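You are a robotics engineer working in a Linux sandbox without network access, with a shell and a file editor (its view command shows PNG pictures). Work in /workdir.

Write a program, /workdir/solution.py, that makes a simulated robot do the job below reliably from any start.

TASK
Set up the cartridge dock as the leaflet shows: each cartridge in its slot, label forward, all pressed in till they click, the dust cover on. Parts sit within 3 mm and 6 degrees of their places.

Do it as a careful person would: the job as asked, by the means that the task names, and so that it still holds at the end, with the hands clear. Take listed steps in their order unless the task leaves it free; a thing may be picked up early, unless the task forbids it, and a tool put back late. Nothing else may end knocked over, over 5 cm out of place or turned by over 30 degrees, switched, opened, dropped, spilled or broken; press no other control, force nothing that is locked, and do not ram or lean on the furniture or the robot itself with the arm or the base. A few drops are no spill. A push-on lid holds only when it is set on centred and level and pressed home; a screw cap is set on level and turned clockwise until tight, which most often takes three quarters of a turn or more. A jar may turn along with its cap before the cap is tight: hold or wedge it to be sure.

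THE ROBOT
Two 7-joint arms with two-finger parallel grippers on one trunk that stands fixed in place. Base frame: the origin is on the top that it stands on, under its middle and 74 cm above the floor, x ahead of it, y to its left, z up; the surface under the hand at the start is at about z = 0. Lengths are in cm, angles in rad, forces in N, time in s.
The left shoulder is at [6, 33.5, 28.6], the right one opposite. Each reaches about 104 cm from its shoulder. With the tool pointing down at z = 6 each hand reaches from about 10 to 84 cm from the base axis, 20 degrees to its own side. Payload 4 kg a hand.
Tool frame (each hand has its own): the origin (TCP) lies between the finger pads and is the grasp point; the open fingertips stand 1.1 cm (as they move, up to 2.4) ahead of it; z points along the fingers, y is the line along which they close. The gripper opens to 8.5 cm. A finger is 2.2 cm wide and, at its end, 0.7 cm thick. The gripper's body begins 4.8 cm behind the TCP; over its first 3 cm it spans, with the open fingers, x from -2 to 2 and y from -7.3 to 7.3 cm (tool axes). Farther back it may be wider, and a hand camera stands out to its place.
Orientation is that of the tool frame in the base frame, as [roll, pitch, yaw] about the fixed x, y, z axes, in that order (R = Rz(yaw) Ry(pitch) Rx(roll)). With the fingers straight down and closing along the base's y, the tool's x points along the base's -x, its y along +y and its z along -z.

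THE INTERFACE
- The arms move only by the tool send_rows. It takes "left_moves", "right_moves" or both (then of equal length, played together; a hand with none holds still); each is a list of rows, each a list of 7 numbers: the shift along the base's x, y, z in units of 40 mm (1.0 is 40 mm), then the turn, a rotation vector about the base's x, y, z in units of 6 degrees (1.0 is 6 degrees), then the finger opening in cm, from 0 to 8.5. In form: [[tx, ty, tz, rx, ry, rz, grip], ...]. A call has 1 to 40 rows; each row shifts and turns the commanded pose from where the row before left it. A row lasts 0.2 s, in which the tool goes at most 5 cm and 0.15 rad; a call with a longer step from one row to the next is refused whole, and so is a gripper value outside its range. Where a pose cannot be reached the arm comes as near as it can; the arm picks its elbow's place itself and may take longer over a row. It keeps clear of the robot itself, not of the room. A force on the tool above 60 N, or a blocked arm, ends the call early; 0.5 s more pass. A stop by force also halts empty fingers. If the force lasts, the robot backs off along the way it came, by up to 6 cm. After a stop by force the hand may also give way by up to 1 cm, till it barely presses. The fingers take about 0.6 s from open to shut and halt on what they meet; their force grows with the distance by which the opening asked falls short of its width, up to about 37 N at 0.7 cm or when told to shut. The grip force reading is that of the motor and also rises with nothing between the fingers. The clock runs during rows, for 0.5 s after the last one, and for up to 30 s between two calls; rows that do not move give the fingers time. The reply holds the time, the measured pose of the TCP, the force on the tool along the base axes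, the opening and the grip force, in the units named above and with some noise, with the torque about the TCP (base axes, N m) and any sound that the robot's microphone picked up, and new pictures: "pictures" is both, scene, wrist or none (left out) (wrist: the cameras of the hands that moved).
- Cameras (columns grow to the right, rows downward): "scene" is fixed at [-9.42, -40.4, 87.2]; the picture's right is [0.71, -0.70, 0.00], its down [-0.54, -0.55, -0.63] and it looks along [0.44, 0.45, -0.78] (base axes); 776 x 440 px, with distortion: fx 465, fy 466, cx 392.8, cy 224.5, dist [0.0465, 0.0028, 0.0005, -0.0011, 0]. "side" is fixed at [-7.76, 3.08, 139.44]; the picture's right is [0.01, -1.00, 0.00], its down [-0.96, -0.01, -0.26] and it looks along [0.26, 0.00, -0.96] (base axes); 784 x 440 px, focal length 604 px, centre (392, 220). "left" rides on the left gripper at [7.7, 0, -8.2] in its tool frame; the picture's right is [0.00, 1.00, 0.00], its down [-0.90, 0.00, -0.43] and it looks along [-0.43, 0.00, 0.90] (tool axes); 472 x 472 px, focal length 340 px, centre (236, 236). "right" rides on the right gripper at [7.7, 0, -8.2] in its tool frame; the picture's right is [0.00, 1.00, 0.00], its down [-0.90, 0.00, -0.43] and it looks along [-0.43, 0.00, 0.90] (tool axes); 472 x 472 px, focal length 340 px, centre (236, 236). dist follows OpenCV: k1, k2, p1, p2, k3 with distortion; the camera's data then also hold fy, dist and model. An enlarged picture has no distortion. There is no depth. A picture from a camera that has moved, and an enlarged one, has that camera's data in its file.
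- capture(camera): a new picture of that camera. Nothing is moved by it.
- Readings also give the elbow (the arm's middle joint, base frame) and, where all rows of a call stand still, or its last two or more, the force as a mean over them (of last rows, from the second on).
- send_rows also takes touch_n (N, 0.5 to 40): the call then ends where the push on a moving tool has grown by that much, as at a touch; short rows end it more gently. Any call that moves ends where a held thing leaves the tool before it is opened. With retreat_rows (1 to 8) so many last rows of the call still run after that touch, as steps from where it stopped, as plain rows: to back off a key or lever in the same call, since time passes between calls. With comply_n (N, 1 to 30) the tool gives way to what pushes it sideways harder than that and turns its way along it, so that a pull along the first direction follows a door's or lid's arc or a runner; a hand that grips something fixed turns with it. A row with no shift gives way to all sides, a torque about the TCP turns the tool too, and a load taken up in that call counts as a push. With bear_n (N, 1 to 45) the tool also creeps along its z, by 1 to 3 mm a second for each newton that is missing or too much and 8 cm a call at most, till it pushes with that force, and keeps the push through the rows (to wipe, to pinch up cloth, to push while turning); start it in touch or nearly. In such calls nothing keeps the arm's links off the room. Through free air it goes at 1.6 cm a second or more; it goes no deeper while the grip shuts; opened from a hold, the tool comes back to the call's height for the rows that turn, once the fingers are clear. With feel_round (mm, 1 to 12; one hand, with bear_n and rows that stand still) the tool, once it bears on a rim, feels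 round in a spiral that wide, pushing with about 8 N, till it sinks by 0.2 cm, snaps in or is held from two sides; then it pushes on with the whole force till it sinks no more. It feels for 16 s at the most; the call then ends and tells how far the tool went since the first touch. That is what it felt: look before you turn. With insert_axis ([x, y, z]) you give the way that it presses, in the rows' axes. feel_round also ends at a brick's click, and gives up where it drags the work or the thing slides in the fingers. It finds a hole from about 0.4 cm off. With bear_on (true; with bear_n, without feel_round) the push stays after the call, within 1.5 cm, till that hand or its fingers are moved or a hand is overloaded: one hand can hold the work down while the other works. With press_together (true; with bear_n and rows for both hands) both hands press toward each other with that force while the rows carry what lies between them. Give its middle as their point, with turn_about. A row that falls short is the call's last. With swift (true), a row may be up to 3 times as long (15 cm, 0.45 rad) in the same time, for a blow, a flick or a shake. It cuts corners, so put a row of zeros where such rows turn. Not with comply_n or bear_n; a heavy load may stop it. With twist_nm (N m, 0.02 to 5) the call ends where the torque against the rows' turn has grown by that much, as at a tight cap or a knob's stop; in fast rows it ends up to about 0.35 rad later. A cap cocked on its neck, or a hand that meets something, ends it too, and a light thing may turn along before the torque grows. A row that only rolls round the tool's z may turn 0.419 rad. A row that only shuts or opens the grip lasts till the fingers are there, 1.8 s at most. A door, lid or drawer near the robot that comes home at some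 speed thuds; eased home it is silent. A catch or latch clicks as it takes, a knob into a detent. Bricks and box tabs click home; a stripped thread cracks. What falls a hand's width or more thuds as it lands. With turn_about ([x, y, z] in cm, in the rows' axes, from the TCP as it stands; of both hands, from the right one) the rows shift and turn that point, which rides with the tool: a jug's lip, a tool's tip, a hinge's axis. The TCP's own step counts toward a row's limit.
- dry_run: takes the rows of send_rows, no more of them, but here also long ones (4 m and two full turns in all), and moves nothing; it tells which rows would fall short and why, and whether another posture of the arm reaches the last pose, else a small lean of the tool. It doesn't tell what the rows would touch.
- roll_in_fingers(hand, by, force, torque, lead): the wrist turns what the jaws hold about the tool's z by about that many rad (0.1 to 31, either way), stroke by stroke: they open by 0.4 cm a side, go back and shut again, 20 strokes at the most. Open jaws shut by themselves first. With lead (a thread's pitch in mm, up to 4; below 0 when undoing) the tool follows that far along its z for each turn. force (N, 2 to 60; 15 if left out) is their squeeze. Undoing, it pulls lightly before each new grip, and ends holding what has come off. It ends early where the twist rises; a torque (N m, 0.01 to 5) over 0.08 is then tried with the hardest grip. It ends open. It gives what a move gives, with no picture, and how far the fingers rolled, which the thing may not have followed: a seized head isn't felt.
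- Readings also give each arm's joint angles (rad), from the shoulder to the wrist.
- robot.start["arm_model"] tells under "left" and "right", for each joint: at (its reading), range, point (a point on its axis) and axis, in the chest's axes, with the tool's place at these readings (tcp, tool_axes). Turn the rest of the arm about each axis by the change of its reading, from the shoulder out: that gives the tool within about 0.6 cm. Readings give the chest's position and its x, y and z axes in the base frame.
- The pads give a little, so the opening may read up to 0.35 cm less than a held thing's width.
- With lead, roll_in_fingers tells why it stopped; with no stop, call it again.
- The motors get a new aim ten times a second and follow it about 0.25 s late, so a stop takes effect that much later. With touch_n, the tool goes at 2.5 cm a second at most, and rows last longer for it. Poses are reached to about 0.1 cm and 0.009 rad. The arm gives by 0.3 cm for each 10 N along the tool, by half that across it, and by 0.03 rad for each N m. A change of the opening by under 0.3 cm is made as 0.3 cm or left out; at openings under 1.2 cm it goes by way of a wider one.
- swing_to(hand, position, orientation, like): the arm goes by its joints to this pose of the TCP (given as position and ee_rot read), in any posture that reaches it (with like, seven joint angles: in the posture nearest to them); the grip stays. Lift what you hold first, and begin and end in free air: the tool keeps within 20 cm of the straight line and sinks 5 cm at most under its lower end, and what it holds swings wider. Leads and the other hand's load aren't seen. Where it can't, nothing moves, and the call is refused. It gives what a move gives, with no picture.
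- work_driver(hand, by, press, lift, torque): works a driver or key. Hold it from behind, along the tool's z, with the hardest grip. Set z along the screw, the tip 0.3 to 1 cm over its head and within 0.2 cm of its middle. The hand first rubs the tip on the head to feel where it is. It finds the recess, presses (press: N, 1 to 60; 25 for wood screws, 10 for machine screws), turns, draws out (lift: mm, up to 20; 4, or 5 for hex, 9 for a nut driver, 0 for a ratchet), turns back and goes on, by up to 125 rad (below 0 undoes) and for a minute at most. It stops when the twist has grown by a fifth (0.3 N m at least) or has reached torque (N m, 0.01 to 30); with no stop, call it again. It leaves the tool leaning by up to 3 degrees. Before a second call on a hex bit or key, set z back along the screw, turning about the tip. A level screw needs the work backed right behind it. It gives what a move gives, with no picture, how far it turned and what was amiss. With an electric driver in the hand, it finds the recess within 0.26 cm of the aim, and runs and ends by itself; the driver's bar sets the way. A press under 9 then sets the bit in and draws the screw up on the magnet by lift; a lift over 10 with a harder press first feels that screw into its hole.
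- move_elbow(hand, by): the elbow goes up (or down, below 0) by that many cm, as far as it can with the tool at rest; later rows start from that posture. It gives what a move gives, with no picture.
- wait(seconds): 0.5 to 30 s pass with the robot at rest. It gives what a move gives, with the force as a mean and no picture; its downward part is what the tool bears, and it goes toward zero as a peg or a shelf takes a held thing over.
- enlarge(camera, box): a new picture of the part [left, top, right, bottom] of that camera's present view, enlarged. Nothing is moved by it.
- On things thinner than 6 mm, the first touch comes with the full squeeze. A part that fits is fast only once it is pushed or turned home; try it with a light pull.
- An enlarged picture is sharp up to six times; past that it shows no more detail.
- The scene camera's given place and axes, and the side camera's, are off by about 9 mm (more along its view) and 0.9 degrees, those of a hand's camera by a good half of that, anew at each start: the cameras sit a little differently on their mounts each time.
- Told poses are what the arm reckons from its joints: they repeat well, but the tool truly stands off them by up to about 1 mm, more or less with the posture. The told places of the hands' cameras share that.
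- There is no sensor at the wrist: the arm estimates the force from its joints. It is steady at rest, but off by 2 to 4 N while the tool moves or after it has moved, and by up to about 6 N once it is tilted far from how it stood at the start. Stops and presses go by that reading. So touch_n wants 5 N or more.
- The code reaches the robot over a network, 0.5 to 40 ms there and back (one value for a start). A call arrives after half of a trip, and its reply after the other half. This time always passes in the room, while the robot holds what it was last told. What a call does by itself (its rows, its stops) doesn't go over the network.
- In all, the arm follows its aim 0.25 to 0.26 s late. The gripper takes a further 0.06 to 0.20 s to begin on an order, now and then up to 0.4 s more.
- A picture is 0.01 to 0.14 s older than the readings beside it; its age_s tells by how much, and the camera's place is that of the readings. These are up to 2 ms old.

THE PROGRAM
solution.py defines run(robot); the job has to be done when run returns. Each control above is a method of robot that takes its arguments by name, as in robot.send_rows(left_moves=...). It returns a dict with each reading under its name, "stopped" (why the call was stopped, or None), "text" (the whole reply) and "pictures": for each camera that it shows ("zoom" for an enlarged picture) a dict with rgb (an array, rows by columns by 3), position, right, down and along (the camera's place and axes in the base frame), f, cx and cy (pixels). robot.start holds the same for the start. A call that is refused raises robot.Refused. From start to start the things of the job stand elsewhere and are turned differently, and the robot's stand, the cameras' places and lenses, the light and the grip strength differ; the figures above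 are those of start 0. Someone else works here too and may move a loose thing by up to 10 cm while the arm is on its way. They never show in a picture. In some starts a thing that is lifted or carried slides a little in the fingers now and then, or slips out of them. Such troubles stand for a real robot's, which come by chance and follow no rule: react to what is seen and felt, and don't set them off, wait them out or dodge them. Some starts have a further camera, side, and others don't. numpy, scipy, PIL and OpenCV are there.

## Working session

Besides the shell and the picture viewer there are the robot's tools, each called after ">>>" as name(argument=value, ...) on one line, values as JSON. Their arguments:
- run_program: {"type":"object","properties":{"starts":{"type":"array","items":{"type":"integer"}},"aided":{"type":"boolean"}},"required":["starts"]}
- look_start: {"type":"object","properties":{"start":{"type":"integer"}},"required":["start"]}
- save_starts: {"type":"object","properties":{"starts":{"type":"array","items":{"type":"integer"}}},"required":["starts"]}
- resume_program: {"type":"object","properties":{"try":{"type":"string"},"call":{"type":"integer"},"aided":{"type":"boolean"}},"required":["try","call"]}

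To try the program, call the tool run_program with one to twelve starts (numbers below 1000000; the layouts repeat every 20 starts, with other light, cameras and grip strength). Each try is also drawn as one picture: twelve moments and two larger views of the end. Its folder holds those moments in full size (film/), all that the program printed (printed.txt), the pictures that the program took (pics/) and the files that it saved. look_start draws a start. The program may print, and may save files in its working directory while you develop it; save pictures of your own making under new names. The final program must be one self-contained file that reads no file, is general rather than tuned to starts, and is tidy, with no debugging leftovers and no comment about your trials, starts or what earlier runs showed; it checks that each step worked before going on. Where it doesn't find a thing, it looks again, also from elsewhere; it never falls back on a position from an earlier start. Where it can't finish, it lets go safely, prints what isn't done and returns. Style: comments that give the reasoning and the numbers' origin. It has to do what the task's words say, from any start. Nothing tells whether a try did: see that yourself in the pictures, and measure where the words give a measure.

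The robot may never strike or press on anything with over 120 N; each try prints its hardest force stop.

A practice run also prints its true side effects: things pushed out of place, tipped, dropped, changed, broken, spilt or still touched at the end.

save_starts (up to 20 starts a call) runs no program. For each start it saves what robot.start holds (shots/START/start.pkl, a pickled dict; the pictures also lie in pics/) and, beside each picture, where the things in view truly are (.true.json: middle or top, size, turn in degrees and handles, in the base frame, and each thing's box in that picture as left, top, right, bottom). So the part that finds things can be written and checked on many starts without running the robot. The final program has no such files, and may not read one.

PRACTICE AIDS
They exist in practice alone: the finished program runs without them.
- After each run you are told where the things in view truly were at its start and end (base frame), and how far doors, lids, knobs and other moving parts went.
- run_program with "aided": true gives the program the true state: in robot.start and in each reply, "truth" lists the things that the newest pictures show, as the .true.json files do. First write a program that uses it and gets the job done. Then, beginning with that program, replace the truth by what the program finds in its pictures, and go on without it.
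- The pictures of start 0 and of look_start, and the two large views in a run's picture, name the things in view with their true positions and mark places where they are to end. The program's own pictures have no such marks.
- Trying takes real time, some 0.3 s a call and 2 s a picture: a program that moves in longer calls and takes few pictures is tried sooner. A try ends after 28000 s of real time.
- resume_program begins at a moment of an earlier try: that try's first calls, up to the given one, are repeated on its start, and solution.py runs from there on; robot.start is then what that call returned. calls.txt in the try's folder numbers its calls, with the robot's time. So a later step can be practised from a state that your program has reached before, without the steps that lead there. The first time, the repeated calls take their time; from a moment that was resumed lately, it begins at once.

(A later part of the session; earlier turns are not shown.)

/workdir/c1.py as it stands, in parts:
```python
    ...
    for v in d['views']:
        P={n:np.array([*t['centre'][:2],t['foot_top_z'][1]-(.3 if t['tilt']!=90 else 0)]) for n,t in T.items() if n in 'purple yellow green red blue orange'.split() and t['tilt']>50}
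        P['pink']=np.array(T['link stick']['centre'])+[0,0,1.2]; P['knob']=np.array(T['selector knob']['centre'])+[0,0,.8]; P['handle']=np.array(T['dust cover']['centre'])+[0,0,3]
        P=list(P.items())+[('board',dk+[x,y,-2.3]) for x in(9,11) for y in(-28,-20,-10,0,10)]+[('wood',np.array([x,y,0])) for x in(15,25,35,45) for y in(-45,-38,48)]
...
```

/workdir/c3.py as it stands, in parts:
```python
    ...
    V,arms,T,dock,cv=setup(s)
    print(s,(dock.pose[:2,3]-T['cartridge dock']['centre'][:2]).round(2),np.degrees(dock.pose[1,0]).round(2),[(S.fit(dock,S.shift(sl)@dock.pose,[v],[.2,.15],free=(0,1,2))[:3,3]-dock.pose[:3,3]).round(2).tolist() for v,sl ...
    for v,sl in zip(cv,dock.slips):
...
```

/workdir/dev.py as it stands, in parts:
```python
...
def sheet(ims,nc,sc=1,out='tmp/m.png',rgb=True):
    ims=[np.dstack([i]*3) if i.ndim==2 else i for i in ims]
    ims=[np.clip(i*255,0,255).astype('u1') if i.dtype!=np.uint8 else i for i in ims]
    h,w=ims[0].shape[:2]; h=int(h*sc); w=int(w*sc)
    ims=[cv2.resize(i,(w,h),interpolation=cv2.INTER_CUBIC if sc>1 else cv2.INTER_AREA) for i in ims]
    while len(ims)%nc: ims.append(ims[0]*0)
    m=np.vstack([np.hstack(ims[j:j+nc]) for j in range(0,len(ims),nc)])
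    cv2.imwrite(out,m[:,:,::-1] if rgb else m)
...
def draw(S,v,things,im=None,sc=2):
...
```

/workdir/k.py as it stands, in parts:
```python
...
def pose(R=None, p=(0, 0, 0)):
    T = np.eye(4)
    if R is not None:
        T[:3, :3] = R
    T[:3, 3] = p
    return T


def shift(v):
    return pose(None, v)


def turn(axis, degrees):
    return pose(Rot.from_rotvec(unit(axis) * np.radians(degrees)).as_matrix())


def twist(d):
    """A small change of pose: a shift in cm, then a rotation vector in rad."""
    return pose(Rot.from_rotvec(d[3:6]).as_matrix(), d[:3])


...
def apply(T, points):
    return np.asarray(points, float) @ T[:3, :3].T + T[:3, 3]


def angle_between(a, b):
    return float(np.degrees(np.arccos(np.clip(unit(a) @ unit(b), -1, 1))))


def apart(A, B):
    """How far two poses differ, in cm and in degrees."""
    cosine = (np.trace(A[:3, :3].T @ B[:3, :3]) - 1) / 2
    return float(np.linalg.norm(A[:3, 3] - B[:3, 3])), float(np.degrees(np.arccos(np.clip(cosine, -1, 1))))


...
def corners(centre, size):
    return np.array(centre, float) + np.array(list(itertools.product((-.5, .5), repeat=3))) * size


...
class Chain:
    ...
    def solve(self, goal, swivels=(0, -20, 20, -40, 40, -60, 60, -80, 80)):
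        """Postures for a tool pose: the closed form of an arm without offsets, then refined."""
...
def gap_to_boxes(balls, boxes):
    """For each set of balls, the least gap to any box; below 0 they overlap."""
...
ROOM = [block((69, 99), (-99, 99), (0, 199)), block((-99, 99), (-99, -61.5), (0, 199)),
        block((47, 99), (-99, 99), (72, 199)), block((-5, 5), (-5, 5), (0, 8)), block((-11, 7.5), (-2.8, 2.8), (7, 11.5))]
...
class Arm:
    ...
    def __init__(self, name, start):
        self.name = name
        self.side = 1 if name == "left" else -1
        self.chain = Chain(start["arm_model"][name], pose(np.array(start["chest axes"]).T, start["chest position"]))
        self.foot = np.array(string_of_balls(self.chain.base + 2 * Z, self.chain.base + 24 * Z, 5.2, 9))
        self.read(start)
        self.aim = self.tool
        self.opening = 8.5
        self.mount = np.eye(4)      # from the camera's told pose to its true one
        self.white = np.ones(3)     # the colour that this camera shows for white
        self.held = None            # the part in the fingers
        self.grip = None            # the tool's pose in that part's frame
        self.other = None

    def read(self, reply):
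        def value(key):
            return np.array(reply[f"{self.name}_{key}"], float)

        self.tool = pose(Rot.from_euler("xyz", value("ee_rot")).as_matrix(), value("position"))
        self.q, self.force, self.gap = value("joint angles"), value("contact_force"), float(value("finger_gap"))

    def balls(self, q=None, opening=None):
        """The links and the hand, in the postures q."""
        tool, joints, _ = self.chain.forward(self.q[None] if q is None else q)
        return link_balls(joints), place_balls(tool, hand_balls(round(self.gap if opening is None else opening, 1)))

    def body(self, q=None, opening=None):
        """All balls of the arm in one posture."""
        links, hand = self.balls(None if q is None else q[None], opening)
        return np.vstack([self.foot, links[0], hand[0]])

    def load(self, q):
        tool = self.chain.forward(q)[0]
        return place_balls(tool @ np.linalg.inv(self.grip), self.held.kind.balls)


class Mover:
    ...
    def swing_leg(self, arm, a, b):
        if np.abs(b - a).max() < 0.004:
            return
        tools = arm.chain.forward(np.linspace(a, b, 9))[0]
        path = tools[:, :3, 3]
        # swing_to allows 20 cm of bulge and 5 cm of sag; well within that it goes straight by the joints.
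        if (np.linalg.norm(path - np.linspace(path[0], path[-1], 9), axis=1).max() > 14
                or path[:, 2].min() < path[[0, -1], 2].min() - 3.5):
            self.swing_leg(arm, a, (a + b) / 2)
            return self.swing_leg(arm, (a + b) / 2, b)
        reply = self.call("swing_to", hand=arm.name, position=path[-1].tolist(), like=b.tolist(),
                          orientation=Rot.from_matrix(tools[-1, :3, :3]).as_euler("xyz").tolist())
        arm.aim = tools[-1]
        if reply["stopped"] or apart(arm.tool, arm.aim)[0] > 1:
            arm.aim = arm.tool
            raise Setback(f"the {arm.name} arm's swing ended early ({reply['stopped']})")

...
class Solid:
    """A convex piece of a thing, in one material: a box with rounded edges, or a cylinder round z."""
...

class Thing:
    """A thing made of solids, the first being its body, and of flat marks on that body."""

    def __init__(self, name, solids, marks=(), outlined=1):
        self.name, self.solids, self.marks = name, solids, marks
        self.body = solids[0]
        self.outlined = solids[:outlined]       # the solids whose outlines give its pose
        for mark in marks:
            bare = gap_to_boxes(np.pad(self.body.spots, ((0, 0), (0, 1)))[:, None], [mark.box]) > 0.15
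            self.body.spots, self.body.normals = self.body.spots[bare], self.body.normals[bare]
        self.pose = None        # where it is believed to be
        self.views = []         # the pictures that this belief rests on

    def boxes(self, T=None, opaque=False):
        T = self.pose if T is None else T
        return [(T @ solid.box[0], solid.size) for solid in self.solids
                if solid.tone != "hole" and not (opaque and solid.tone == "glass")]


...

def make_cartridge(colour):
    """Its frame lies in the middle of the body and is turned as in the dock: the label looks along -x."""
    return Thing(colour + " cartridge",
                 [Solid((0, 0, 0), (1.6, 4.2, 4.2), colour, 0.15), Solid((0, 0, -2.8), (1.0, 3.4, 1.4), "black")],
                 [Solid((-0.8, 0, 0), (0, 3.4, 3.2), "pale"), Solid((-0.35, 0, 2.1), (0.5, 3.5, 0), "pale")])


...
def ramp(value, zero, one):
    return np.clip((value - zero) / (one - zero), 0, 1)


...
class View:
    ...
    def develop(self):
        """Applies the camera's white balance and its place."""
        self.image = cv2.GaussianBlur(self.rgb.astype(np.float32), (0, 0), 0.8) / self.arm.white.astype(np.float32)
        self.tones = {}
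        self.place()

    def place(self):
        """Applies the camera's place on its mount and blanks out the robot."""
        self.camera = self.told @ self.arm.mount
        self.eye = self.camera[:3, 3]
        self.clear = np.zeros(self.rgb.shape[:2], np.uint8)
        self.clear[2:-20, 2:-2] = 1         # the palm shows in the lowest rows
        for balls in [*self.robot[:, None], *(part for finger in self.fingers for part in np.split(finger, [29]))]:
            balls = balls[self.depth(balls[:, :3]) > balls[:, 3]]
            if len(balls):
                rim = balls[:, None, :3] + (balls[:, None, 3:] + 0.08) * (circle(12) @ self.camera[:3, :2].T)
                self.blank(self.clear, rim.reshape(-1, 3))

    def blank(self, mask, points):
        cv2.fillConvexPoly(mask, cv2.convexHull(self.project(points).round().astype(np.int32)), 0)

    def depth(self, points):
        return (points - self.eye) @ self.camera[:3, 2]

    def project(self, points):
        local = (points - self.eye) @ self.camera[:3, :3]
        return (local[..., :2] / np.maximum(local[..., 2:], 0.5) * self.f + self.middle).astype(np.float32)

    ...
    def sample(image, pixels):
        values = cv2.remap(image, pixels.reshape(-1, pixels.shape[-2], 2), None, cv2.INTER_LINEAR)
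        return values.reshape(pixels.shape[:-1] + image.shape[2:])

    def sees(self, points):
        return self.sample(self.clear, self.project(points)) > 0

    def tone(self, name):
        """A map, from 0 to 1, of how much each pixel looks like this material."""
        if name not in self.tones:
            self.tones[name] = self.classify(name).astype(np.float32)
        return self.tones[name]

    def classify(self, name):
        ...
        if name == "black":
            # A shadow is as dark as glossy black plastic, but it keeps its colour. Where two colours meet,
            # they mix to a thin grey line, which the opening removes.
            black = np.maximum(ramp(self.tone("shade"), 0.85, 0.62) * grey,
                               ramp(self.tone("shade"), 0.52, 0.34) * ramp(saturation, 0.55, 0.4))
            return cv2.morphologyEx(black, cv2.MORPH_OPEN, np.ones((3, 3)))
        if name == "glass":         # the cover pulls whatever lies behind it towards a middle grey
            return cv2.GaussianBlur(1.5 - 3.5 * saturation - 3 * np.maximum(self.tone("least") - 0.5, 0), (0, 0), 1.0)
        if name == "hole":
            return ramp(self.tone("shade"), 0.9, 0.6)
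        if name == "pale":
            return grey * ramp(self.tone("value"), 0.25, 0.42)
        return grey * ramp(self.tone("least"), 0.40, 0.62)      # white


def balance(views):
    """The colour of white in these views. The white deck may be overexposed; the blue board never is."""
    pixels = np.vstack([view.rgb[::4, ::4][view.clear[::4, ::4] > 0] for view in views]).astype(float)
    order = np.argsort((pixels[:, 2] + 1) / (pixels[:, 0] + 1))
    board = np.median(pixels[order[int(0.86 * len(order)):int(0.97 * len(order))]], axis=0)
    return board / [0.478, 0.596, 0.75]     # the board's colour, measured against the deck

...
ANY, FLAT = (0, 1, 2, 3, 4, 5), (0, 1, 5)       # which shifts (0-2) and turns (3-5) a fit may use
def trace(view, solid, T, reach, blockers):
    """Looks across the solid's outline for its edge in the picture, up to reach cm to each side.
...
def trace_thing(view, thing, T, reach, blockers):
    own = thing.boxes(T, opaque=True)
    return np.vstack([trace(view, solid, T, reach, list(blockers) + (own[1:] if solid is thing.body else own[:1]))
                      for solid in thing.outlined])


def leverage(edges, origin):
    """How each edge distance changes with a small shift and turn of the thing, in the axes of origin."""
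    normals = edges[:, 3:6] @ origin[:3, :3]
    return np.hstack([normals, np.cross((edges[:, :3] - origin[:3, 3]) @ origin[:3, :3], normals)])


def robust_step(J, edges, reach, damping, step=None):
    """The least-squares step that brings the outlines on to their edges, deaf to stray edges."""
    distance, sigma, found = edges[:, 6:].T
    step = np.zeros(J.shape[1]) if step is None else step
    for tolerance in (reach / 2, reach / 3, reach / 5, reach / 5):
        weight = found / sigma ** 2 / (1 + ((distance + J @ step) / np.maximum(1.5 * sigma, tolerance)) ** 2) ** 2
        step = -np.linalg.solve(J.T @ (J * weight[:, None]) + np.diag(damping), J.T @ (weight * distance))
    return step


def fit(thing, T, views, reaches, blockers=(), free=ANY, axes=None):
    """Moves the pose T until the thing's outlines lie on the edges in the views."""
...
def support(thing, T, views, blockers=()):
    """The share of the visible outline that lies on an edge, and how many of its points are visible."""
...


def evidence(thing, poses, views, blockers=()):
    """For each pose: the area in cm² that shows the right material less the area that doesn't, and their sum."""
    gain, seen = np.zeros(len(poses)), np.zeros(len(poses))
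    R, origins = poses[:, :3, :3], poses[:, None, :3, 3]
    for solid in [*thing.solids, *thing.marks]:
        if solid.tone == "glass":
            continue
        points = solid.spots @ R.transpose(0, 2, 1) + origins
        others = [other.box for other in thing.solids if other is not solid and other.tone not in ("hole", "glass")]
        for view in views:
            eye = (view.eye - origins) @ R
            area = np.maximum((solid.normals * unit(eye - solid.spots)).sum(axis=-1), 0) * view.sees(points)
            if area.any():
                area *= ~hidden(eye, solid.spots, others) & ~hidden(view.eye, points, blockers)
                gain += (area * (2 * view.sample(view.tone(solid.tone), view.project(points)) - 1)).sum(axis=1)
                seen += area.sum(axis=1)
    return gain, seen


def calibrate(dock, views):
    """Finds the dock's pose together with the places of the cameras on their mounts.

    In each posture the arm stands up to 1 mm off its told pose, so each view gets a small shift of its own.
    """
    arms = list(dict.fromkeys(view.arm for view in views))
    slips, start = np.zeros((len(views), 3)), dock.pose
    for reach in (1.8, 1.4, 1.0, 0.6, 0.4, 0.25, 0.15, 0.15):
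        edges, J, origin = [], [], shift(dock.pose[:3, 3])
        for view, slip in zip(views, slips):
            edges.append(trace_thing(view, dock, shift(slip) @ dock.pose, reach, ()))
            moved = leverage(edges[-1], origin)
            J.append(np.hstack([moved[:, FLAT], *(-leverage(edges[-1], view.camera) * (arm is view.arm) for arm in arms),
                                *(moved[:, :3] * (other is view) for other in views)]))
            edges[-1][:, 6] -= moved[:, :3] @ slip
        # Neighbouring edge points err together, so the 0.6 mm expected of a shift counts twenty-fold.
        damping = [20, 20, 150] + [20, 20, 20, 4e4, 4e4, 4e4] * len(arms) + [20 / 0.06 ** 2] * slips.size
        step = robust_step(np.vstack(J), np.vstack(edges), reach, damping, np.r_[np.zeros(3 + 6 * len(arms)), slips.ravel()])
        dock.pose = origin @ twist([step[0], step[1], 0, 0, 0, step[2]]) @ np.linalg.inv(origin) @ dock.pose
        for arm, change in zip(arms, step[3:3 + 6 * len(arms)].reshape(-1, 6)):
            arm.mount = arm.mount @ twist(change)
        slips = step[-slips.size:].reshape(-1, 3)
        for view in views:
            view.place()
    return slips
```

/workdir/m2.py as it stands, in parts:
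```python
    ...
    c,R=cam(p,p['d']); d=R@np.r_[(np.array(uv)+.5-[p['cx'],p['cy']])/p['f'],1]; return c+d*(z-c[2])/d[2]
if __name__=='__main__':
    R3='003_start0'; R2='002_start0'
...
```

```bash
cd /workdir && python - <<'E'
import re
s=open('src/55_fit.py').read()
a=s.index('def calibrate(')
s=s[:a]+'''def calibrate(dock, views):
    """Finds the dock's pose together with each camera's place on its mount and each arm's offset."""
    arms = list(dict.fromkeys(view.arm for view in views))
    for reach in (1.8, 1.4, 1.0, 0.7, 0.5, 0.3, 0.2, 0.15):
        edges, J, origin = [], [], shift(dock.pose[:3, 3])
        for view in views:
            edges.append(trace_thing(view, dock, dock.pose, reach, ()))
            moved = leverage(edges[-1], origin)
            own = -np.hstack([leverage(edges[-1], view.camera), moved[:, :2]])
            J.append(np.hstack([moved[:, FLAT], *(own * (arm is view.arm) for arm in arms)]))
        damping = [1, 1, 150] + [20, 20, 20, 4e4, 4e4, 4e4, 500, 500] * len(arms)
        step = robust_step(np.vstack(J), np.vstack(edges), reach, damping)
        dock.pose = origin @ twist([step[0], step[1], 0, 0, 0, step[2]]) @ np.linalg.inv(origin) @ dock.pose
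        for arm, change in zip(arms, step[3:].reshape(-1, 8)):
            arm.mount = arm.mount @ twist(change)
            arm.correct(np.append(change[6:], 0))
        for view in views:
            view.place()
'''
s=s.replace('def robust_step(J, edges, reach, damping, step=None):','def robust_step(J, edges, reach, damping):').replace('    step = np.zeros(J.shape[1]) if step is None else step\n','    step = np.zeros(J.shape[1])\n')
s=s.replace('''        if solid.tone == "glass":
            continue''','''        if solid.tone in ("glass", None):
            continue''')
s=s.replace('''                gain += (area''','''                area *= view.f / 10 / np.maximum(view.depth(origins), 20)       # near views count for more
                gain += (area''')
open('src/55_fit.py','w').write(s)
s=open('src/50_views.py').read()
s=s.replace("self.camera = self.told @ self.arm.mount","self.camera = shift(self.arm.offset) @ self.told @ self.arm.mount")
s=s.replace('''        if name == "hole":''','''        if name == "pit":           # a small hole that is darker still than the black plastic round it
            value = cv2.GaussianBlur(self.tone("value"), (0, 0), 1.0)
            size = int(1.1 * self.f / max(self.eye[2] - 2, 12)) | 1
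            return ramp(value / (cv2.morphologyEx(value, cv2.MORPH_CLOSE, np.ones((size, size))) + 1e-3), 0.9, 0.65)
        if name == "hole":''')
open('src/50_views.py','w').write(s)
s=open('src/40_arms.py').read()
s=s.replace('''        self.read(start)
''','''        self.offset = np.zeros(3)   # from the tool's told place to its true one
        self.read(start)
''').replace('''value("position"))''','''value("position") + self.offset)''').replace('position=path[-1].tolist(), like','position=(path[-1] - arm.offset).tolist(), like')
s=s.replace('''    def balls(self, q=None''','''    def correct(self, change):
        """Takes in that the arm truly stands this much off its told place."""
        self.offset = self.offset + change
        self.chain.points = self.chain.points + change
        self.chain.tool, self.tool, self.aim = (shift(change) @ T for T in (self.chain.tool, self.tool, self.aim))

    def balls(self, q=None''').replace('self.held.kind.balls','self.held.balls')
open('src/40_arms.py','w').write(s)
s=open('src/45_things.py').read()
a=s.index('class Thing:')
s=s[:a]+'''QUARTER_TURNS = [pose(R) for R in Rot.create_group("O").as_matrix().round()]


class Thing:
    """A thing made of solids, the first being its body, and of flat marks on that body."""

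    def __init__(self, name, solids, marks=(), outlined=1):
        self.name, self.solids, self.marks = name, solids, marks
        self.body = solids[0]
        self.outlined = solids[:outlined]       # the solids whose outlines give its pose
        for mark in marks:
            if mark.tone != "pit":
                bare = gap_to_boxes(np.pad(self.body.spots, ((0, 0), (0, 1)))[:, None], [mark.box]) > 0.15
                self.body.spots, self.body.normals = self.body.spots[bare], self.body.normals[bare]
        # The turns that leave the body's outline as it is; the other solids and the marks tell them apart.
        self.twins = np.array([T for T in QUARTER_TURNS if np.allclose(np.abs(T[:3, :3]) @ self.body.size, self.body.size)])
        self.vertices = np.vstack([solid.vertices for solid in solids])
        self.pose = None        # where it is believed to be
        self.views = []         # the pictures that this belief rests on

    def boxes(self, T=None, opaque=False):
        T = self.pose if T is None else T
        return [(T @ solid.box[0], solid.size) for solid in self.solids
                if solid.tone != "hole" and not (opaque and solid.tone == "glass")]

    def lowest(self, T):
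        return (self.vertices @ np.swapaxes(T[..., 2:3, :3], -1, -2))[..., 0].min(axis=-1) + T[..., 2, 3]


BOARD_TOP, HOLDER_TOP, DECK = 0.9, 2.0, 4.3
# The dock's frame lies in the middle of its deck, with x to the back and y to the left.
SLOTS = [(x, 2.4 + y, 0) for x in (2.3, -2.3) for y in (5.4, 0, -5.4)]
LINK, SHAFT, RIM = (3.0, -9.4, 0), (-2.8, -9.4, 0), (0, 2.4, 0)


def make_dock():
    holes = [Solid(slot, (1.08, 3.48, 0), "hole") for slot in SLOTS] + [Solid(LINK, (0.53, 1.28, 0), "hole")]
    rim = [Solid(np.add(RIM, (5.05 * side, 0, 0.25)), (0.3, 17.9, 0.5), None) for side in (-1, 1)]
    rim += [Solid(np.add(RIM, (0, 8.8 * side, 0.25)), (10.4, 0.3, 0.5), None) for side in (-1, 1)]
    return Thing("dock", [Solid((0, 0, -0.75), (12, 24, 1.5), "white", (0.9, 0.9, 0.05)), *holes, *rim,
                          Solid((0, 0, -2.45), (12, 24, 1.9), None), Solid(np.add(SHAFT, 0.6 * Z), (0.6, 0.6, 1.2), None)],
                 outlined=8)


def make_board():
    return Thing("board", [Solid((0, 0, -BOARD_TOP / 2), (32, 66, BOARD_TOP), "board")])


def make_leaflet():
    """An A3 sheet on a stand; its frame lies in the middle of the foot of its face, with z up the face."""
    return Thing("leaflet", [Solid((0, 0, 14.85), (0, 42, 29.7), "white"), Solid((3.2, 0, 14.85), (6, 42, 29.7), None)])


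def make_holder(size):
    return Thing("holder", [Solid((0, 0, (BOARD_TOP - HOLDER_TOP) / 2), (*size, HOLDER_TOP - BOARD_TOP), "black")])


def make_cartridge(colour):
    """Its frame lies in the middle of the body and is turned as in the dock: the label looks along -x."""
    return Thing(colour + " cartridge",
                 [Solid((0, 0, 0), (1.6, 4.2, 4.2), colour, 0.15), Solid((0, 0, -2.8), (1.0, 3.4, 1.4), "black")],
                 [Solid((-0.8, 0, 0), (0, 3.4, 3.2), "pale"), Solid((-0.35, 0, 2.1), (0.5, 3.5, 0), "pale")])


def make_stick():
    return Thing("link stick", [Solid((0, 0, 0), (0.9, 1.8, 3.4), "pink", 0.15), Solid((0, 0, -2.3), (0.45, 1.2, 1.2), "pale")])


def make_knob():
    return Thing("knob", [Solid((0, 0, 0), (2.75, 2.75, 1.8), "black", cylinder=True)], [Solid((0, 0, -0.9), (0.4, 0.4, 0), "pit")])


def make_cover():
    return Thing("dust cover", [Solid((0, 0, 0), (1.4, 3.6, 1.4), "black", 0.3), Solid((0, 0, -3.4), (9.6, 17, 5.4), "glass")], outlined=2)
'''
open('src/45_things.py','w').write(s)
E
cat > src/60_scene.py <<'E'

# ----------------------------------------------------------------------------- finding things
def table_grid(step, z):
    """Points over all of the table that the hands can reach."""
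    x, y = np.meshgrid(np.arange(4, 66, step), np.arange(-59, 60, step), indexing="ij")
    return np.stack([x, y, np.full(x.shape, z)], axis=-1)


def unexplained(view, things):
    """The pixels of a view that show neither the robot nor one of these things."""
    mask = view.clear.copy()
    for T, size in [box for thing in things for box in thing.boxes(opaque=True)] + ROOM[3:]:
        points = apply(T, corners((0, 0, 0), np.add(size, 0.2)))
        if view.depth(points).min() > 1:
            view.blank(mask, points)
    return mask


def match_plan(views, tone, z, step, weight, radius, yaws, known=()):
    """Lays a pattern, weight(x, y), on the views as seen from above at the height z.

    Gives the best score at each grid point (1 is a full match), and the poses that go with them.
    """
    grid = table_grid(step, z)
    total, count = np.zeros((2,) + grid.shape[:2], np.float32)
    for view in views:
        pixels = view.project(grid)
        seen = view.sample(unexplained(view, known), pixels)
        total += seen * (2 * view.sample(view.tone(tone), pixels) - 1)
        count += seen
    plan, n = total / np.maximum(count, 1), int(radius / step)
    around = np.stack([*np.mgrid[-n:n + 1, -n:n + 1] * step, np.zeros((2 * n + 1,) * 2)], axis=-1)
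    scores = []
    for yaw in yaws:
        kernel = weight(*np.moveaxis(apply(turn(Z, -yaw), around), -1, 0)[:2]).astype(np.float32)
        scores.append(cv2.filter2D(plan, -1, kernel / np.abs(kernel).sum(), borderType=cv2.BORDER_CONSTANT))
    best = np.argmax(scores, axis=0)
    return np.max(scores, axis=0), lambda i: shift(grid.reshape(-1, 3)[i]) @ turn(Z, yaws[best.flat[i]])


def beyond(x, y, size):
    """How far points lie outside a rectangle round the origin; below 0 they are inside."""
    return np.maximum(np.abs(x) - size[0] / 2, np.abs(y) - size[1] / 2)


def blobs(views, masks, part, count):
    """The places on and over the table where the views agree on a patch of the part's material."""
    grid = np.array([table_grid(0.7, z) for z in np.arange(0.7, 11.5, 0.7)])
    total, seen = np.zeros((2,) + grid.shape[:3], np.float32)
    for view, mask in zip(views, masks):
        width = 0.3 * part.body.size.max() * view.f / max(view.eye[2] - 2, 12) / 4
        patch = cv2.resize(view.tone(part.body.tone) * mask, None, fx=0.25, fy=0.25, interpolation=cv2.INTER_AREA)
        response = cv2.GaussianBlur(patch, (0, 0), width) - cv2.GaussianBlur(patch, (0, 0), 2.5 * width)
        pixels = view.project(grid)
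        there = view.sample(view.clear, pixels)
        total += there * np.sqrt(np.maximum(view.sample(response, (pixels - 1.5) / 4), 0))
        seen += there
    score = total / (seen + 0.7)
    tops = np.flatnonzero((score == ndimage.maximum_filter(score, (9, 7, 7))) & (score > 0.1))
    return grid.reshape(-1, 3)[tops[np.argsort(-score.flat[tops])[:count]]]


# Poses to start a fit from: each face up, level or leaning by 30 degrees, at every 15 degrees round.
ATTITUDES = np.array([turn(Z, yaw) @ lean @ face for face in (np.eye(4), turn(X, 90), turn(Y, 90))
                      for lean in (np.eye(4), turn(X, 30), turn(X, -30), turn(Y, 30), turn(Y, -30))
                      for yaw in range(0, 180, 15)])


class Scene:
    """What is known of the things on the table."""

    def __init__(self, parts):
        self.parts, self.holders = parts, []
        self.dock, self.board, self.leaflet = make_dock(), make_board(), make_leaflet()

    def things(self, without=()):
        return [thing for thing in [self.dock, self.board, self.leaflet, *self.holders, *self.parts]
                if thing.pose is not None and thing not in without]

    def boxes(self, without=(), opaque=False):
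        return [box for thing in self.things(without) for box in thing.boxes(opaque=opaque)]

    def blockers(self, thing, T):
        """The boxes that may hide a part of this thing from a camera above."""
        ball = np.append(T[:3, 3], np.linalg.norm(thing.vertices, axis=1).max())[None]
        return [box for box in self.boxes((thing, self.board), opaque=True) if gap_to_boxes(ball, [box]) < 6]

    def find_dock(self, views, yaws):
        def pattern(x, y):
            slot = np.min([beyond(x - sx, y - sy, (1.1, 3.5)) for sx, sy, _ in SLOTS], axis=0) < 0
            out = beyond(x, y, self.dock.body.size)
            return np.select([slot, out < 0, out < 2], [-3, 1, -1])

        scores, place = match_plan(views, "white", DECK, 0.4, pattern, 17, yaws)
        return place(scores.argmax()) if scores.max() > 0.4 else None

    def find_board(self, views):
        def pattern(x, y):
            out = beyond(x, y, self.board.body.size)
            return -np.sign(out) * (np.abs(out) < 3)

        scores, place = match_plan(views, "board", BOARD_TOP, 0.6, pattern, 42, np.arange(-90, 90, 3))
        self.board.pose = fit(self.board, place(scores.argmax()), views, (1.5, 0.8, 0.4, 0.2), self.dock.boxes(), FLAT)

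    def find_leaflet(self, views):
        """It stands beyond the board and leans back by 27 degrees."""
        poses = np.array([shift((x, y, 0)) @ turn(Y, 27) for x in np.arange(46, 56, 2) for y in np.arange(-30, 40, 2)])
        T = poses[evidence(self.leaflet, poses, views)[0].argmax()]
        T = fit(self.leaflet, T, views, (3, 3, 2, 1.5, 0.8, 0.4), free=FLAT)
        self.leaflet.pose = T if support(self.leaflet, T, views)[0] > 0.3 else None

    def find_holders(self, views):
        """The black frames that are fixed on the board: one size for cartridges and one for the stick."""
        for size in ((2.8, 4.8), (1.9, 2.8)):
            def pattern(x, y):
                out = beyond(x, y, size)
                return np.select([out < -0.9, out < -0.7, out < 0, out < 0.7], [-1, 0, 1, -0.5])

            known = self.things((self.board, self.leaflet))
            scores, place = match_plan(views, "black", HOLDER_TOP, 0.2, pattern, 3.6, np.arange(0, 180, 10), known)
            tops = np.flatnonzero((scores == ndimage.maximum_filter(scores, 13)) & (scores > 0.3))
            for top in tops[np.argsort(-scores.flat[tops])]:
                holder, T = make_holder(size), place(top)
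                blockers = self.blockers(holder, T)
                T = fit(holder, T, views, (0.5, 0.3, 0.2), blockers, FLAT)
                gain, seen = evidence(holder, T[None], views, blockers)
                on_board = beyond(*np.linalg.solve(self.board.pose, T[:, 3])[:2], self.board.body.size) < -1
                if (on_board and support(holder, T, views, blockers)[0] > 0.55 and gain[0] > 0.3 * seen[0]
                        and all(apart(T, other.pose)[0] > 2.5 for other in self.holders)):
                    holder.pose = T
                    self.holders.append(holder)

    def turn_right(self, part, T, views, blockers):
        """Of the poses that give the same outline, the one that the plug, label or hole speaks for."""
        poses = T @ part.twins
        gain, seen = evidence(part, poses, views, blockers)
        # What the pictures leave open stays as it is, or else is taken to stand upright.
        score = gain + 1e-4 * np.trace(part.twins, axis1=1, axis2=2) + 0.003 * seen.max() * poses[:, 2, 2]
        return poses[score.argmax()]

    def rate(self, part, T, views, blockers):
        """How well a pose explains the views; 0 if the part is not plainly there."""
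        (gain,), (seen,) = evidence(part, T[None], views, blockers)
        share, count = support(part, T, views, blockers)
        return gain * share if share > 0.45 and count > 15 and gain > 0.35 * seen and part.lowest(T) > -0.7 else 0

    def examine(self, part, centre, views):
        """The best pose for a part near this centre, and its rating."""
        views = [view for view in views if view.sees(centre + corners((0, 0, 0), 2)).any()]
        best, rating = shift(centre), 0
        blockers = self.blockers(part, best)
        for _ in range(2):
            poses = shift(best[:3, 3]) @ (ATTITUDES[:, None] @ part.twins[None]).reshape(-1, 4, 4)
            gain = evidence(part, poses, views)[0].reshape(len(ATTITUDES), -1)
            poses = poses.reshape(gain.shape + (4, 4))[np.arange(len(gain)), gain.argmax(axis=1)]
            for T in poses[np.argsort(-gain.max(axis=1))[:4]]:
                T = fit(part, T, views, (1.0, 0.7), blockers, free=(0, 1, 2))
                T = self.turn_right(part, fit(part, T, views, (0.8, 0.6, 0.4), blockers), views, blockers)
                T = fit(part, T, views, (0.4, 0.25, 0.2), blockers)
                if (new := self.rate(part, T, views, blockers)) > rating:
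                    best, rating = T, new
        return best, rating, views

    def search(self, part, views):
        """Looks for a part all over these views; gives the likeliest place, even if it was not found there."""
        black = part.body.tone == "black"
        masks = [unexplained(view, self.things((part, self.board)) if black else ()) for view in views]
        centres = blobs(views, masks, part, 4 if black else 2)
        for centre in centres:
            T, rating, used = self.examine(part, centre, views)
            if rating and sum(view.sees(T[None, :3, 3])[0] for view in used) >= 2:
                part.pose, part.views = T, used
                return centre
        return centres[0] if len(centres) else None
E
cat src/*.py > k.py; cat > c2.py <<'E'
from dev import *
import k as S,time
def setup(s):
    V,arms,T=views(s,S)
    sv=[v for n,v in V.items() if n.startswith('survey')]
    for a in arms.values(): a.white=S.balance([v for v in sv if v.arm is a])
    for v in V.values(): v.develop()
    parts=[S.make_cartridge(c) for c in 'purple yellow green red blue orange'.split()]+[S.make_stick(),S.make_knob(),S.make_cover()]
    sc=S.Scene(parts)
    sc.dock.pose=sc.find_dock(sv,np.arange(0,360,5))
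    cv=[v for n,v in V.items() if n.startswith(('cal','survey'))]
    S.calibrate(sc.dock,cv)
    for v in V.values(): v.place()
    sc.find_board(cv); sc.find_leaflet(cv)
    return V,arms,T,sc,cv
def err(p,T):
    t=T[{'knob':'selector knob'}.get(p.name,p.name.replace(' cartridge',''))]
    if p.pose is None: return 'LOST'
    c=S.apply(p.pose,(p.vertices.min(0)+p.vertices.max(0))/2); tilt=S.angle_between(p.pose[:3,2],S.Z)
    yaw=(np.degrees(np.arctan2(p.pose[1,1],p.pose[0,1]))-t['yaw']+90)%180-90
    return f"{np.round(c-t['centre'],2).tolist()} t{tilt-t['tilt']:.0f} y{yaw if p.name!='knob' else 0:.0f}"
if __name__=='__main__':
  ims=[]
  for s in range(20,30):
    t0=time.time(); V,arms,T,sc,cv=setup(s); t1=time.time()
    print(s,(sc.dock.pose[:2,3]-T['cartridge dock']['centre'][:2]).round(2),[a.offset[:2].round(2) for a in arms.values()],np.round([S.support(sc.dock,sc.dock.pose,[v])[0] for v in cv if v.name[0]=='c'],2),'board',(sc.board.pose[:2,3]-T['blue project board']['centre'][:2]).round(2),'leaf',None if sc.leaflet.pose is None else (sc.leaflet.pose[:2,3]-T['dock leaflet']['centre'][:2]).round(1))
    for p in sc.parts[:7]: sc.search(p,cv)
    t2=time.time(); sc.find_holders(cv); t3=time.time()
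    for p in sc.parts[:6:-1]: sc.search(p,cv)
    print('   ',len(sc.holders),[p.name[:3]+' '+err(p,T) for p in sc.parts],np.diff([t0,t1,t2,t3,time.time()]).round(1))
    if s in(20,22,26,29): ims+=[draw(S,V[n],[(t,t.pose) for t in sc.things()],sc=1.3) for n in('survey_left1','survey_left2','survey_right2')]
  sheet(ims,3,1)
E
python c2.py
```

```text
Traceback (most recent call last):
  File "/workdir/c2.py", line 25, in <module>
    t0=time.time(); V,arms,T,sc,cv=setup(s); t1=time.time()
                                   ~~~~~^^^
  File "/workdir/c2.py", line 14, in setup
    sc.find_board(cv); sc.find_leaflet(cv)
                       ~~~~~~~~~~~~~~~^^^^
  File "/workdir/k.py", line 925, in find_leaflet
    T = poses[evidence(self.leaflet, poses, views)[0].argmax()]
              ~~~~~~~~^^^^^^^^^^^^^^^^^^^^^^^^^^^^
  File "/workdir/k.py", line 793, in evidence
    area *= ~hidden(eye, solid.spots, others) & ~hidden(view.eye, points, blockers)
             ~~~~~~^^^^^^^^^^^^^^^^^^^^^^^^^^
  File "/workdir/k.py", line 588, in hidden
    covered |= (enter < leave) & (enter < 0.993) & (leave > 0)
ValueError: non-broadcastable output operand with shape (288,) doesn't match the broadcast shape (175,288)
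```

```bash
cd /workdir && ls && wc -l src/*.py && cat src/00_head.py src/10_geom.py src/20_kin.py src/30_body.py
```

```text
c1.py
c2.py
c3.py
cal0.pkl
coll.py
data.pkl
dev.py
exp2.py
exp3.py
exp4.py
exphead.py
explib.py
fake.py
k.py
lib0.py
m1.py
m2.py
m3.py
meas.py
model0.py
mont.py
pics
runs
shots
solution.py
src
start0
t1.py
t2.py
t3.py
tmp
    9 src/00_head.py
   60 src/10_geom.py
   78 src/20_kin.py
   74 src/30_body.py
  238 src/40_arms.py
  108 src/45_things.py
  125 src/50_views.py
  125 src/55_fit.py
  174 src/60_scene.py
  991 total
import functools
import itertools

import cv2
import numpy as np
from scipy import ndimage
from scipy.optimize import least_squares, linear_sum_assignment
from scipy.spatial.transform import Rotation as Rot

# ----------------------------------------------------------------------------- geometry
# Poses are 4 x 4 matrices, lengths are in cm, and angles are in degrees unless they are joint angles.
X, Y, Z = np.eye(3)


def unit(v):
    v = np.asarray(v, float)
    return v / (np.linalg.norm(v, axis=-1, keepdims=True) + 1e-12)


def pose(R=None, p=(0, 0, 0)):
    T = np.eye(4)
    if R is not None:
        T[:3, :3] = R
    T[:3, 3] = p
    return T


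def shift(v):
    return pose(None, v)


def turn(axis, degrees):
    return pose(Rot.from_rotvec(unit(axis) * np.radians(degrees)).as_matrix())


def twist(d):
    """A small change of pose: a shift in cm, then a rotation vector in rad."""
    return pose(Rot.from_rotvec(d[3:6]).as_matrix(), d[:3])


def frame(y, z, p=(0, 0, 0)):
    """The pose at p with this z axis and with its y axis as near to y as can be."""
    z = unit(z)
    x = unit(np.cross(y, z))
    return pose(np.column_stack([x, np.cross(z, x), z]), p)


def apply(T, points):
    return np.asarray(points, float) @ T[:3, :3].T + T[:3, 3]


def angle_between(a, b):
    return float(np.degrees(np.arccos(np.clip(unit(a) @ unit(b), -1, 1))))


def apart(A, B):
    """How far two poses differ, in cm and in degrees."""
    cosine = (np.trace(A[:3, :3].T @ B[:3, :3]) - 1) / 2
    return float(np.linalg.norm(A[:3, 3] - B[:3, 3])), float(np.degrees(np.arccos(np.clip(cosine, -1, 1))))


def circle(count):
    angles = np.arange(count) * 2 * np.pi / count
    return np.column_stack([np.cos(angles), np.sin(angles)])


def corners(centre, size):
    return np.array(centre, float) + np.array(list(itertools.product((-.5, .5), repeat=3))) * size


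# ----------------------------------------------------------------------------- arm kinematics
class Chain:
    """One arm's kinematics, from the model that the robot tells; it works on many postures at once."""

    def __init__(self, model, chest):
        self.at = np.array(model["at"])
        self.low, self.high = np.array(model["range"]).T
        self.points = apply(chest, model["point"])
        self.axes = unit(model["axis"]) @ chest[:3, :3].T
        self.tool = chest @ pose(Rot.from_matrix(np.array(model["tool_axes"]).T).as_matrix(), model["tcp"])
        tool, joints, axes = (a[0] for a in self.forward(np.zeros((1, 7))))
        self.upright = tool[:3, :3]
        self.signs = np.sign(axes.sum(axis=1))
        self.base = joints[0] * [1, 1, 0]
        self.shoulder = self.base + Z * joints[1, 2]
        self.upper, self.fore, self.hand = np.diff([joints[1, 2], joints[3, 2], joints[5, 2], tool[2, 3]])

    def forward(self, q):
        """The tool poses, joint places and joint axes of the postures q."""
        n = len(q)
        R, t = np.tile(np.eye(3), (n, 1, 1)), np.zeros((n, 3))
        joints, axes = np.empty((n, 7, 3)), np.empty((n, 7, 3))
        for i, (point, axis) in enumerate(zip(self.points, self.axes)):
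            joints[:, i], axes[:, i] = R @ point + t, R @ axis
            K = np.cross(np.eye(3), axis)
            a = (q[:, i] - self.at[i])[:, None, None]
            R = R @ (np.eye(3) + np.sin(a) * K + (1 - np.cos(a)) * (K @ K))
            t = joints[:, i] - R @ point
        T = np.tile(np.eye(4), (n, 1, 1))
        T[:, :3, :3], T[:, :3, 3] = R, t
        return T @ self.tool, joints, axes

    def refine(self, q, goal, steps=6):
        """Moves each posture the least way to its goal pose; also tells which ones arrive."""
        q = np.array(q, float)
        for step in range(steps + 1):
            T, joints, axes = self.forward(q)
            # 30 cm of shift weigh as much as one radian, about the length of the hand.
            error = np.hstack([(goal[..., :3, 3] - T[:, :3, 3]) / 30,
                               np.cross(T[:, :3, :3], goal[..., :3, :3], axis=-2).sum(axis=-1) / 2])
            if step < steps:
                J = np.concatenate([np.cross(axes, T[:, None, :3, 3] - joints) / 30, axes], axis=2)
                dq = (J @ np.linalg.solve(J.transpose(0, 2, 1) @ J + 1e-4 * np.eye(6), error[..., None]))[..., 0]
                q += dq / np.maximum(1, np.abs(dq).max(axis=1, keepdims=True) / 0.3)
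        return q, np.linalg.norm(error, axis=1) < 0.002

    def slack(self, q):
        """How far the joints are from their stops; a nearly stretched elbow counts as a stop."""
        return np.minimum(np.minimum(q - self.low, self.high - q).min(axis=-1), q[..., 3] - 0.3)

    def solve(self, goal, swivels=(0, -20, 20, -40, 40, -60, 60, -80, 80)):
        """Postures for a tool pose: the closed form of an arm without offsets, then refined."""
        reach = goal[:3, 3] - self.hand * goal[:3, 2] - self.shoulder
        d, a, b = np.linalg.norm(reach), self.upper, self.fore
        bend = np.arccos(np.clip((d * d - a * a - b * b) / (2 * a * b), -1, 1))
        if not 0.25 < bend < self.high[3]:
            return np.zeros((0, 7))
        along = reach / d
        side = unit(np.cross(Z, along))
        lift = np.arccos((a * a + d * d - b * b) / (2 * a * d))
        s = np.radians(swivels)[:, None]
        out = np.cos(s) * np.cross(along, side) + np.sin(s) * side
        up = np.cos(lift) * along + np.sin(lift) * out
        hinge = np.cross(out, along)
        upper = np.stack([np.cross(hinge, up), hinge, up], axis=2)
        wrist = (upper @ turn(Y, np.degrees(bend))[:3, :3]).transpose(0, 2, 1) @ goal[:3, :3] @ self.upright.T

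        def zyz(R, sign):
            return np.column_stack([np.arctan2(sign * R[:, 1, 2], sign * R[:, 0, 2]),
                                    sign * np.arccos(np.clip(R[:, 2, 2], -1, 1)),
                                    np.arctan2(sign * R[:, 2, 1], -sign * R[:, 2, 0])])

        seeds = np.vstack([np.column_stack([zyz(upper, i), np.full(len(s), bend), zyz(wrist, j)])
                           for i in (1, -1) for j in (1, -1)]) * self.signs
        q, arrived = self.refine(seeds, goal)
        return q[arrived & (self.slack(q) > 0.05)]


# ----------------------------------------------------------------------------- clearance
# What moves is a set of balls (x, y, z, radius); what stands still is a list of boxes (pose, size).
def tip_ahead(opening):
    """How far the fingertips stand ahead of the TCP: they ride on 5.7 cm links, 1.1 cm open, 2.4 cm shut."""
    return float(np.sqrt(5.7 ** 2 - (opening / 2 - 0.55) ** 2) - 3.28)


def string_of_balls(a, b, radius, count):
    return [[*p, radius] for p in np.linspace(a, b, count)]


FINGER_BALLS = 45      # each finger's share of hand_balls: 29 for its blade, then 16 for its links


@functools.lru_cache(maxsize=None)
def hand_balls(opening):
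    """The hand in its tool frame, traced from pictures that one hand took of the other."""
    y, tip = opening / 2, tip_ahead(opening)
    finger = [[x, y + dy, tip - 0.1, 0.1] for x in (-1, 0, 1) for dy in (0.1, 0.58)]
    finger += [[x, y + 0.34, tip - z, 0.34] for x in (-0.76, 0, 0.76) for z in (0.4, 1.0, 1.7, 2.5, 3.4)]
    finger += [[x, y + 0.9, tip - z, 0.42] for x in (-0.4, 0.4) for z in (1.1, 1.9, 2.8, 3.7)]
    for x in (-1, 1):
        finger += string_of_balls((0.8 * x, y + 2.3, tip - 5.1), (0.8 * x, 5.7 + min(y, 2) / 3, -6.8 - y / 2), 0.75, 4)
        finger += string_of_balls((0.9 * x, y + 0.8, tip - 4.5), (1.3 * x, 1.3, -8.5), 0.75, 4)
    palm = [[0, -1, -6.7, 1.9], [0, 1, -6.7, 1.9], [0, -2.4, -8.6, 2.1], [0, 2.4, -8.6, 2.1], [-4.3, 0, -10, 2.3]]
    wrist = string_of_balls((0, 0, -12.5), (0, 0, -24.5), 4.1, 5)
    cameras = [[8, 0, -9.6, 2], [5.3, 0, -11.4, 1]] + string_of_balls((5.8, -3, -15.6), (5.8, 3, -15.6), 2.3, 3)
    return np.vstack([finger, np.array(finger) * [1, -1, 1, 1], palm, wrist, cameras])


def place_balls(T, balls):
    """The balls at each of the poses T."""
    centres = balls[:, :3] @ np.swapaxes(T[..., :3, :3], -1, -2) + T[..., None, :3, 3]
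    return np.concatenate([centres, np.broadcast_to(balls[:, 3:], centres.shape[:-1] + (1,))], axis=-1)


def link_balls(joints):
    """Upper arm and forearm; their housings are 4.6 cm in radius and bulge to 6.2 cm at the joints."""
    shoulder, elbow, wrist = joints[:, None, 1], joints[:, None, 3], joints[:, None, 5]
    s = np.linspace(0, 1, 9)[:, None]
    centres = np.concatenate([shoulder + s * (elbow - shoulder), elbow + s[1:] * (wrist - elbow)], axis=1)
    radii = np.array([6.2, 5.6, 5, 5, 5, 5, 5, 5.6, 6.2, 5.6, 5, 4.6, 4.4, 4.4, 4.6, 5.2, 5.8])
    return np.concatenate([centres, np.tile(radii[:, None], (len(joints), 1, 1))], axis=2)


def gap_to_boxes(balls, boxes):
    """For each set of balls, the least gap to any box; below 0 they overlap."""
    gap = np.full(balls.shape[:-2], 99.0)
    for T, size in boxes:
        out = np.abs((balls[..., :3] - T[:3, 3]) @ T[:3, :3]) - np.asarray(size) / 2
        distance = np.linalg.norm(np.maximum(out, 0), axis=-1) + np.minimum(out.max(axis=-1), 0)
        gap = np.minimum(gap, (distance - balls[..., 3]).min(axis=-1))
    return gap


def gap_to_balls(balls, others):
    a, b = balls[..., :3], others[..., :3]
    square = (a * a).sum(-1)[..., None] + (b * b).sum(-1)[..., None, :] - 2 * a @ np.swapaxes(b, -1, -2)
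    return (np.sqrt(np.maximum(square, 0)) - balls[..., 3:] - others[..., None, :, 3]).min(axis=(-1, -2))


def block(x, y, z):
    """The upright box that spans these ranges."""
    return shift(np.mean([x, y, z], axis=1)), np.ptp([x, y, z], axis=1)


# The work cell round the robot's stand, at its tightest: the wall ahead, the wall on the right, the shelf
# with its lamp, and the foot of the camera mast between the arms.
TABLE = block((-50, 100), (-100, 100), (-20, 0))
ROOM = [block((69, 99), (-99, 99), (0, 199)), block((-99, 99), (-99, -61.5), (0, 199)),
        block((47, 99), (-99, 99), (72, 199)), block((-5, 5), (-5, 5), (0, 8)), block((-11, 7.5), (-2.8, 2.8), (7, 11.5))]
MAST = np.array(string_of_balls((-1, 0, 10), (-17, 0, 78), 2.6, 24))
```

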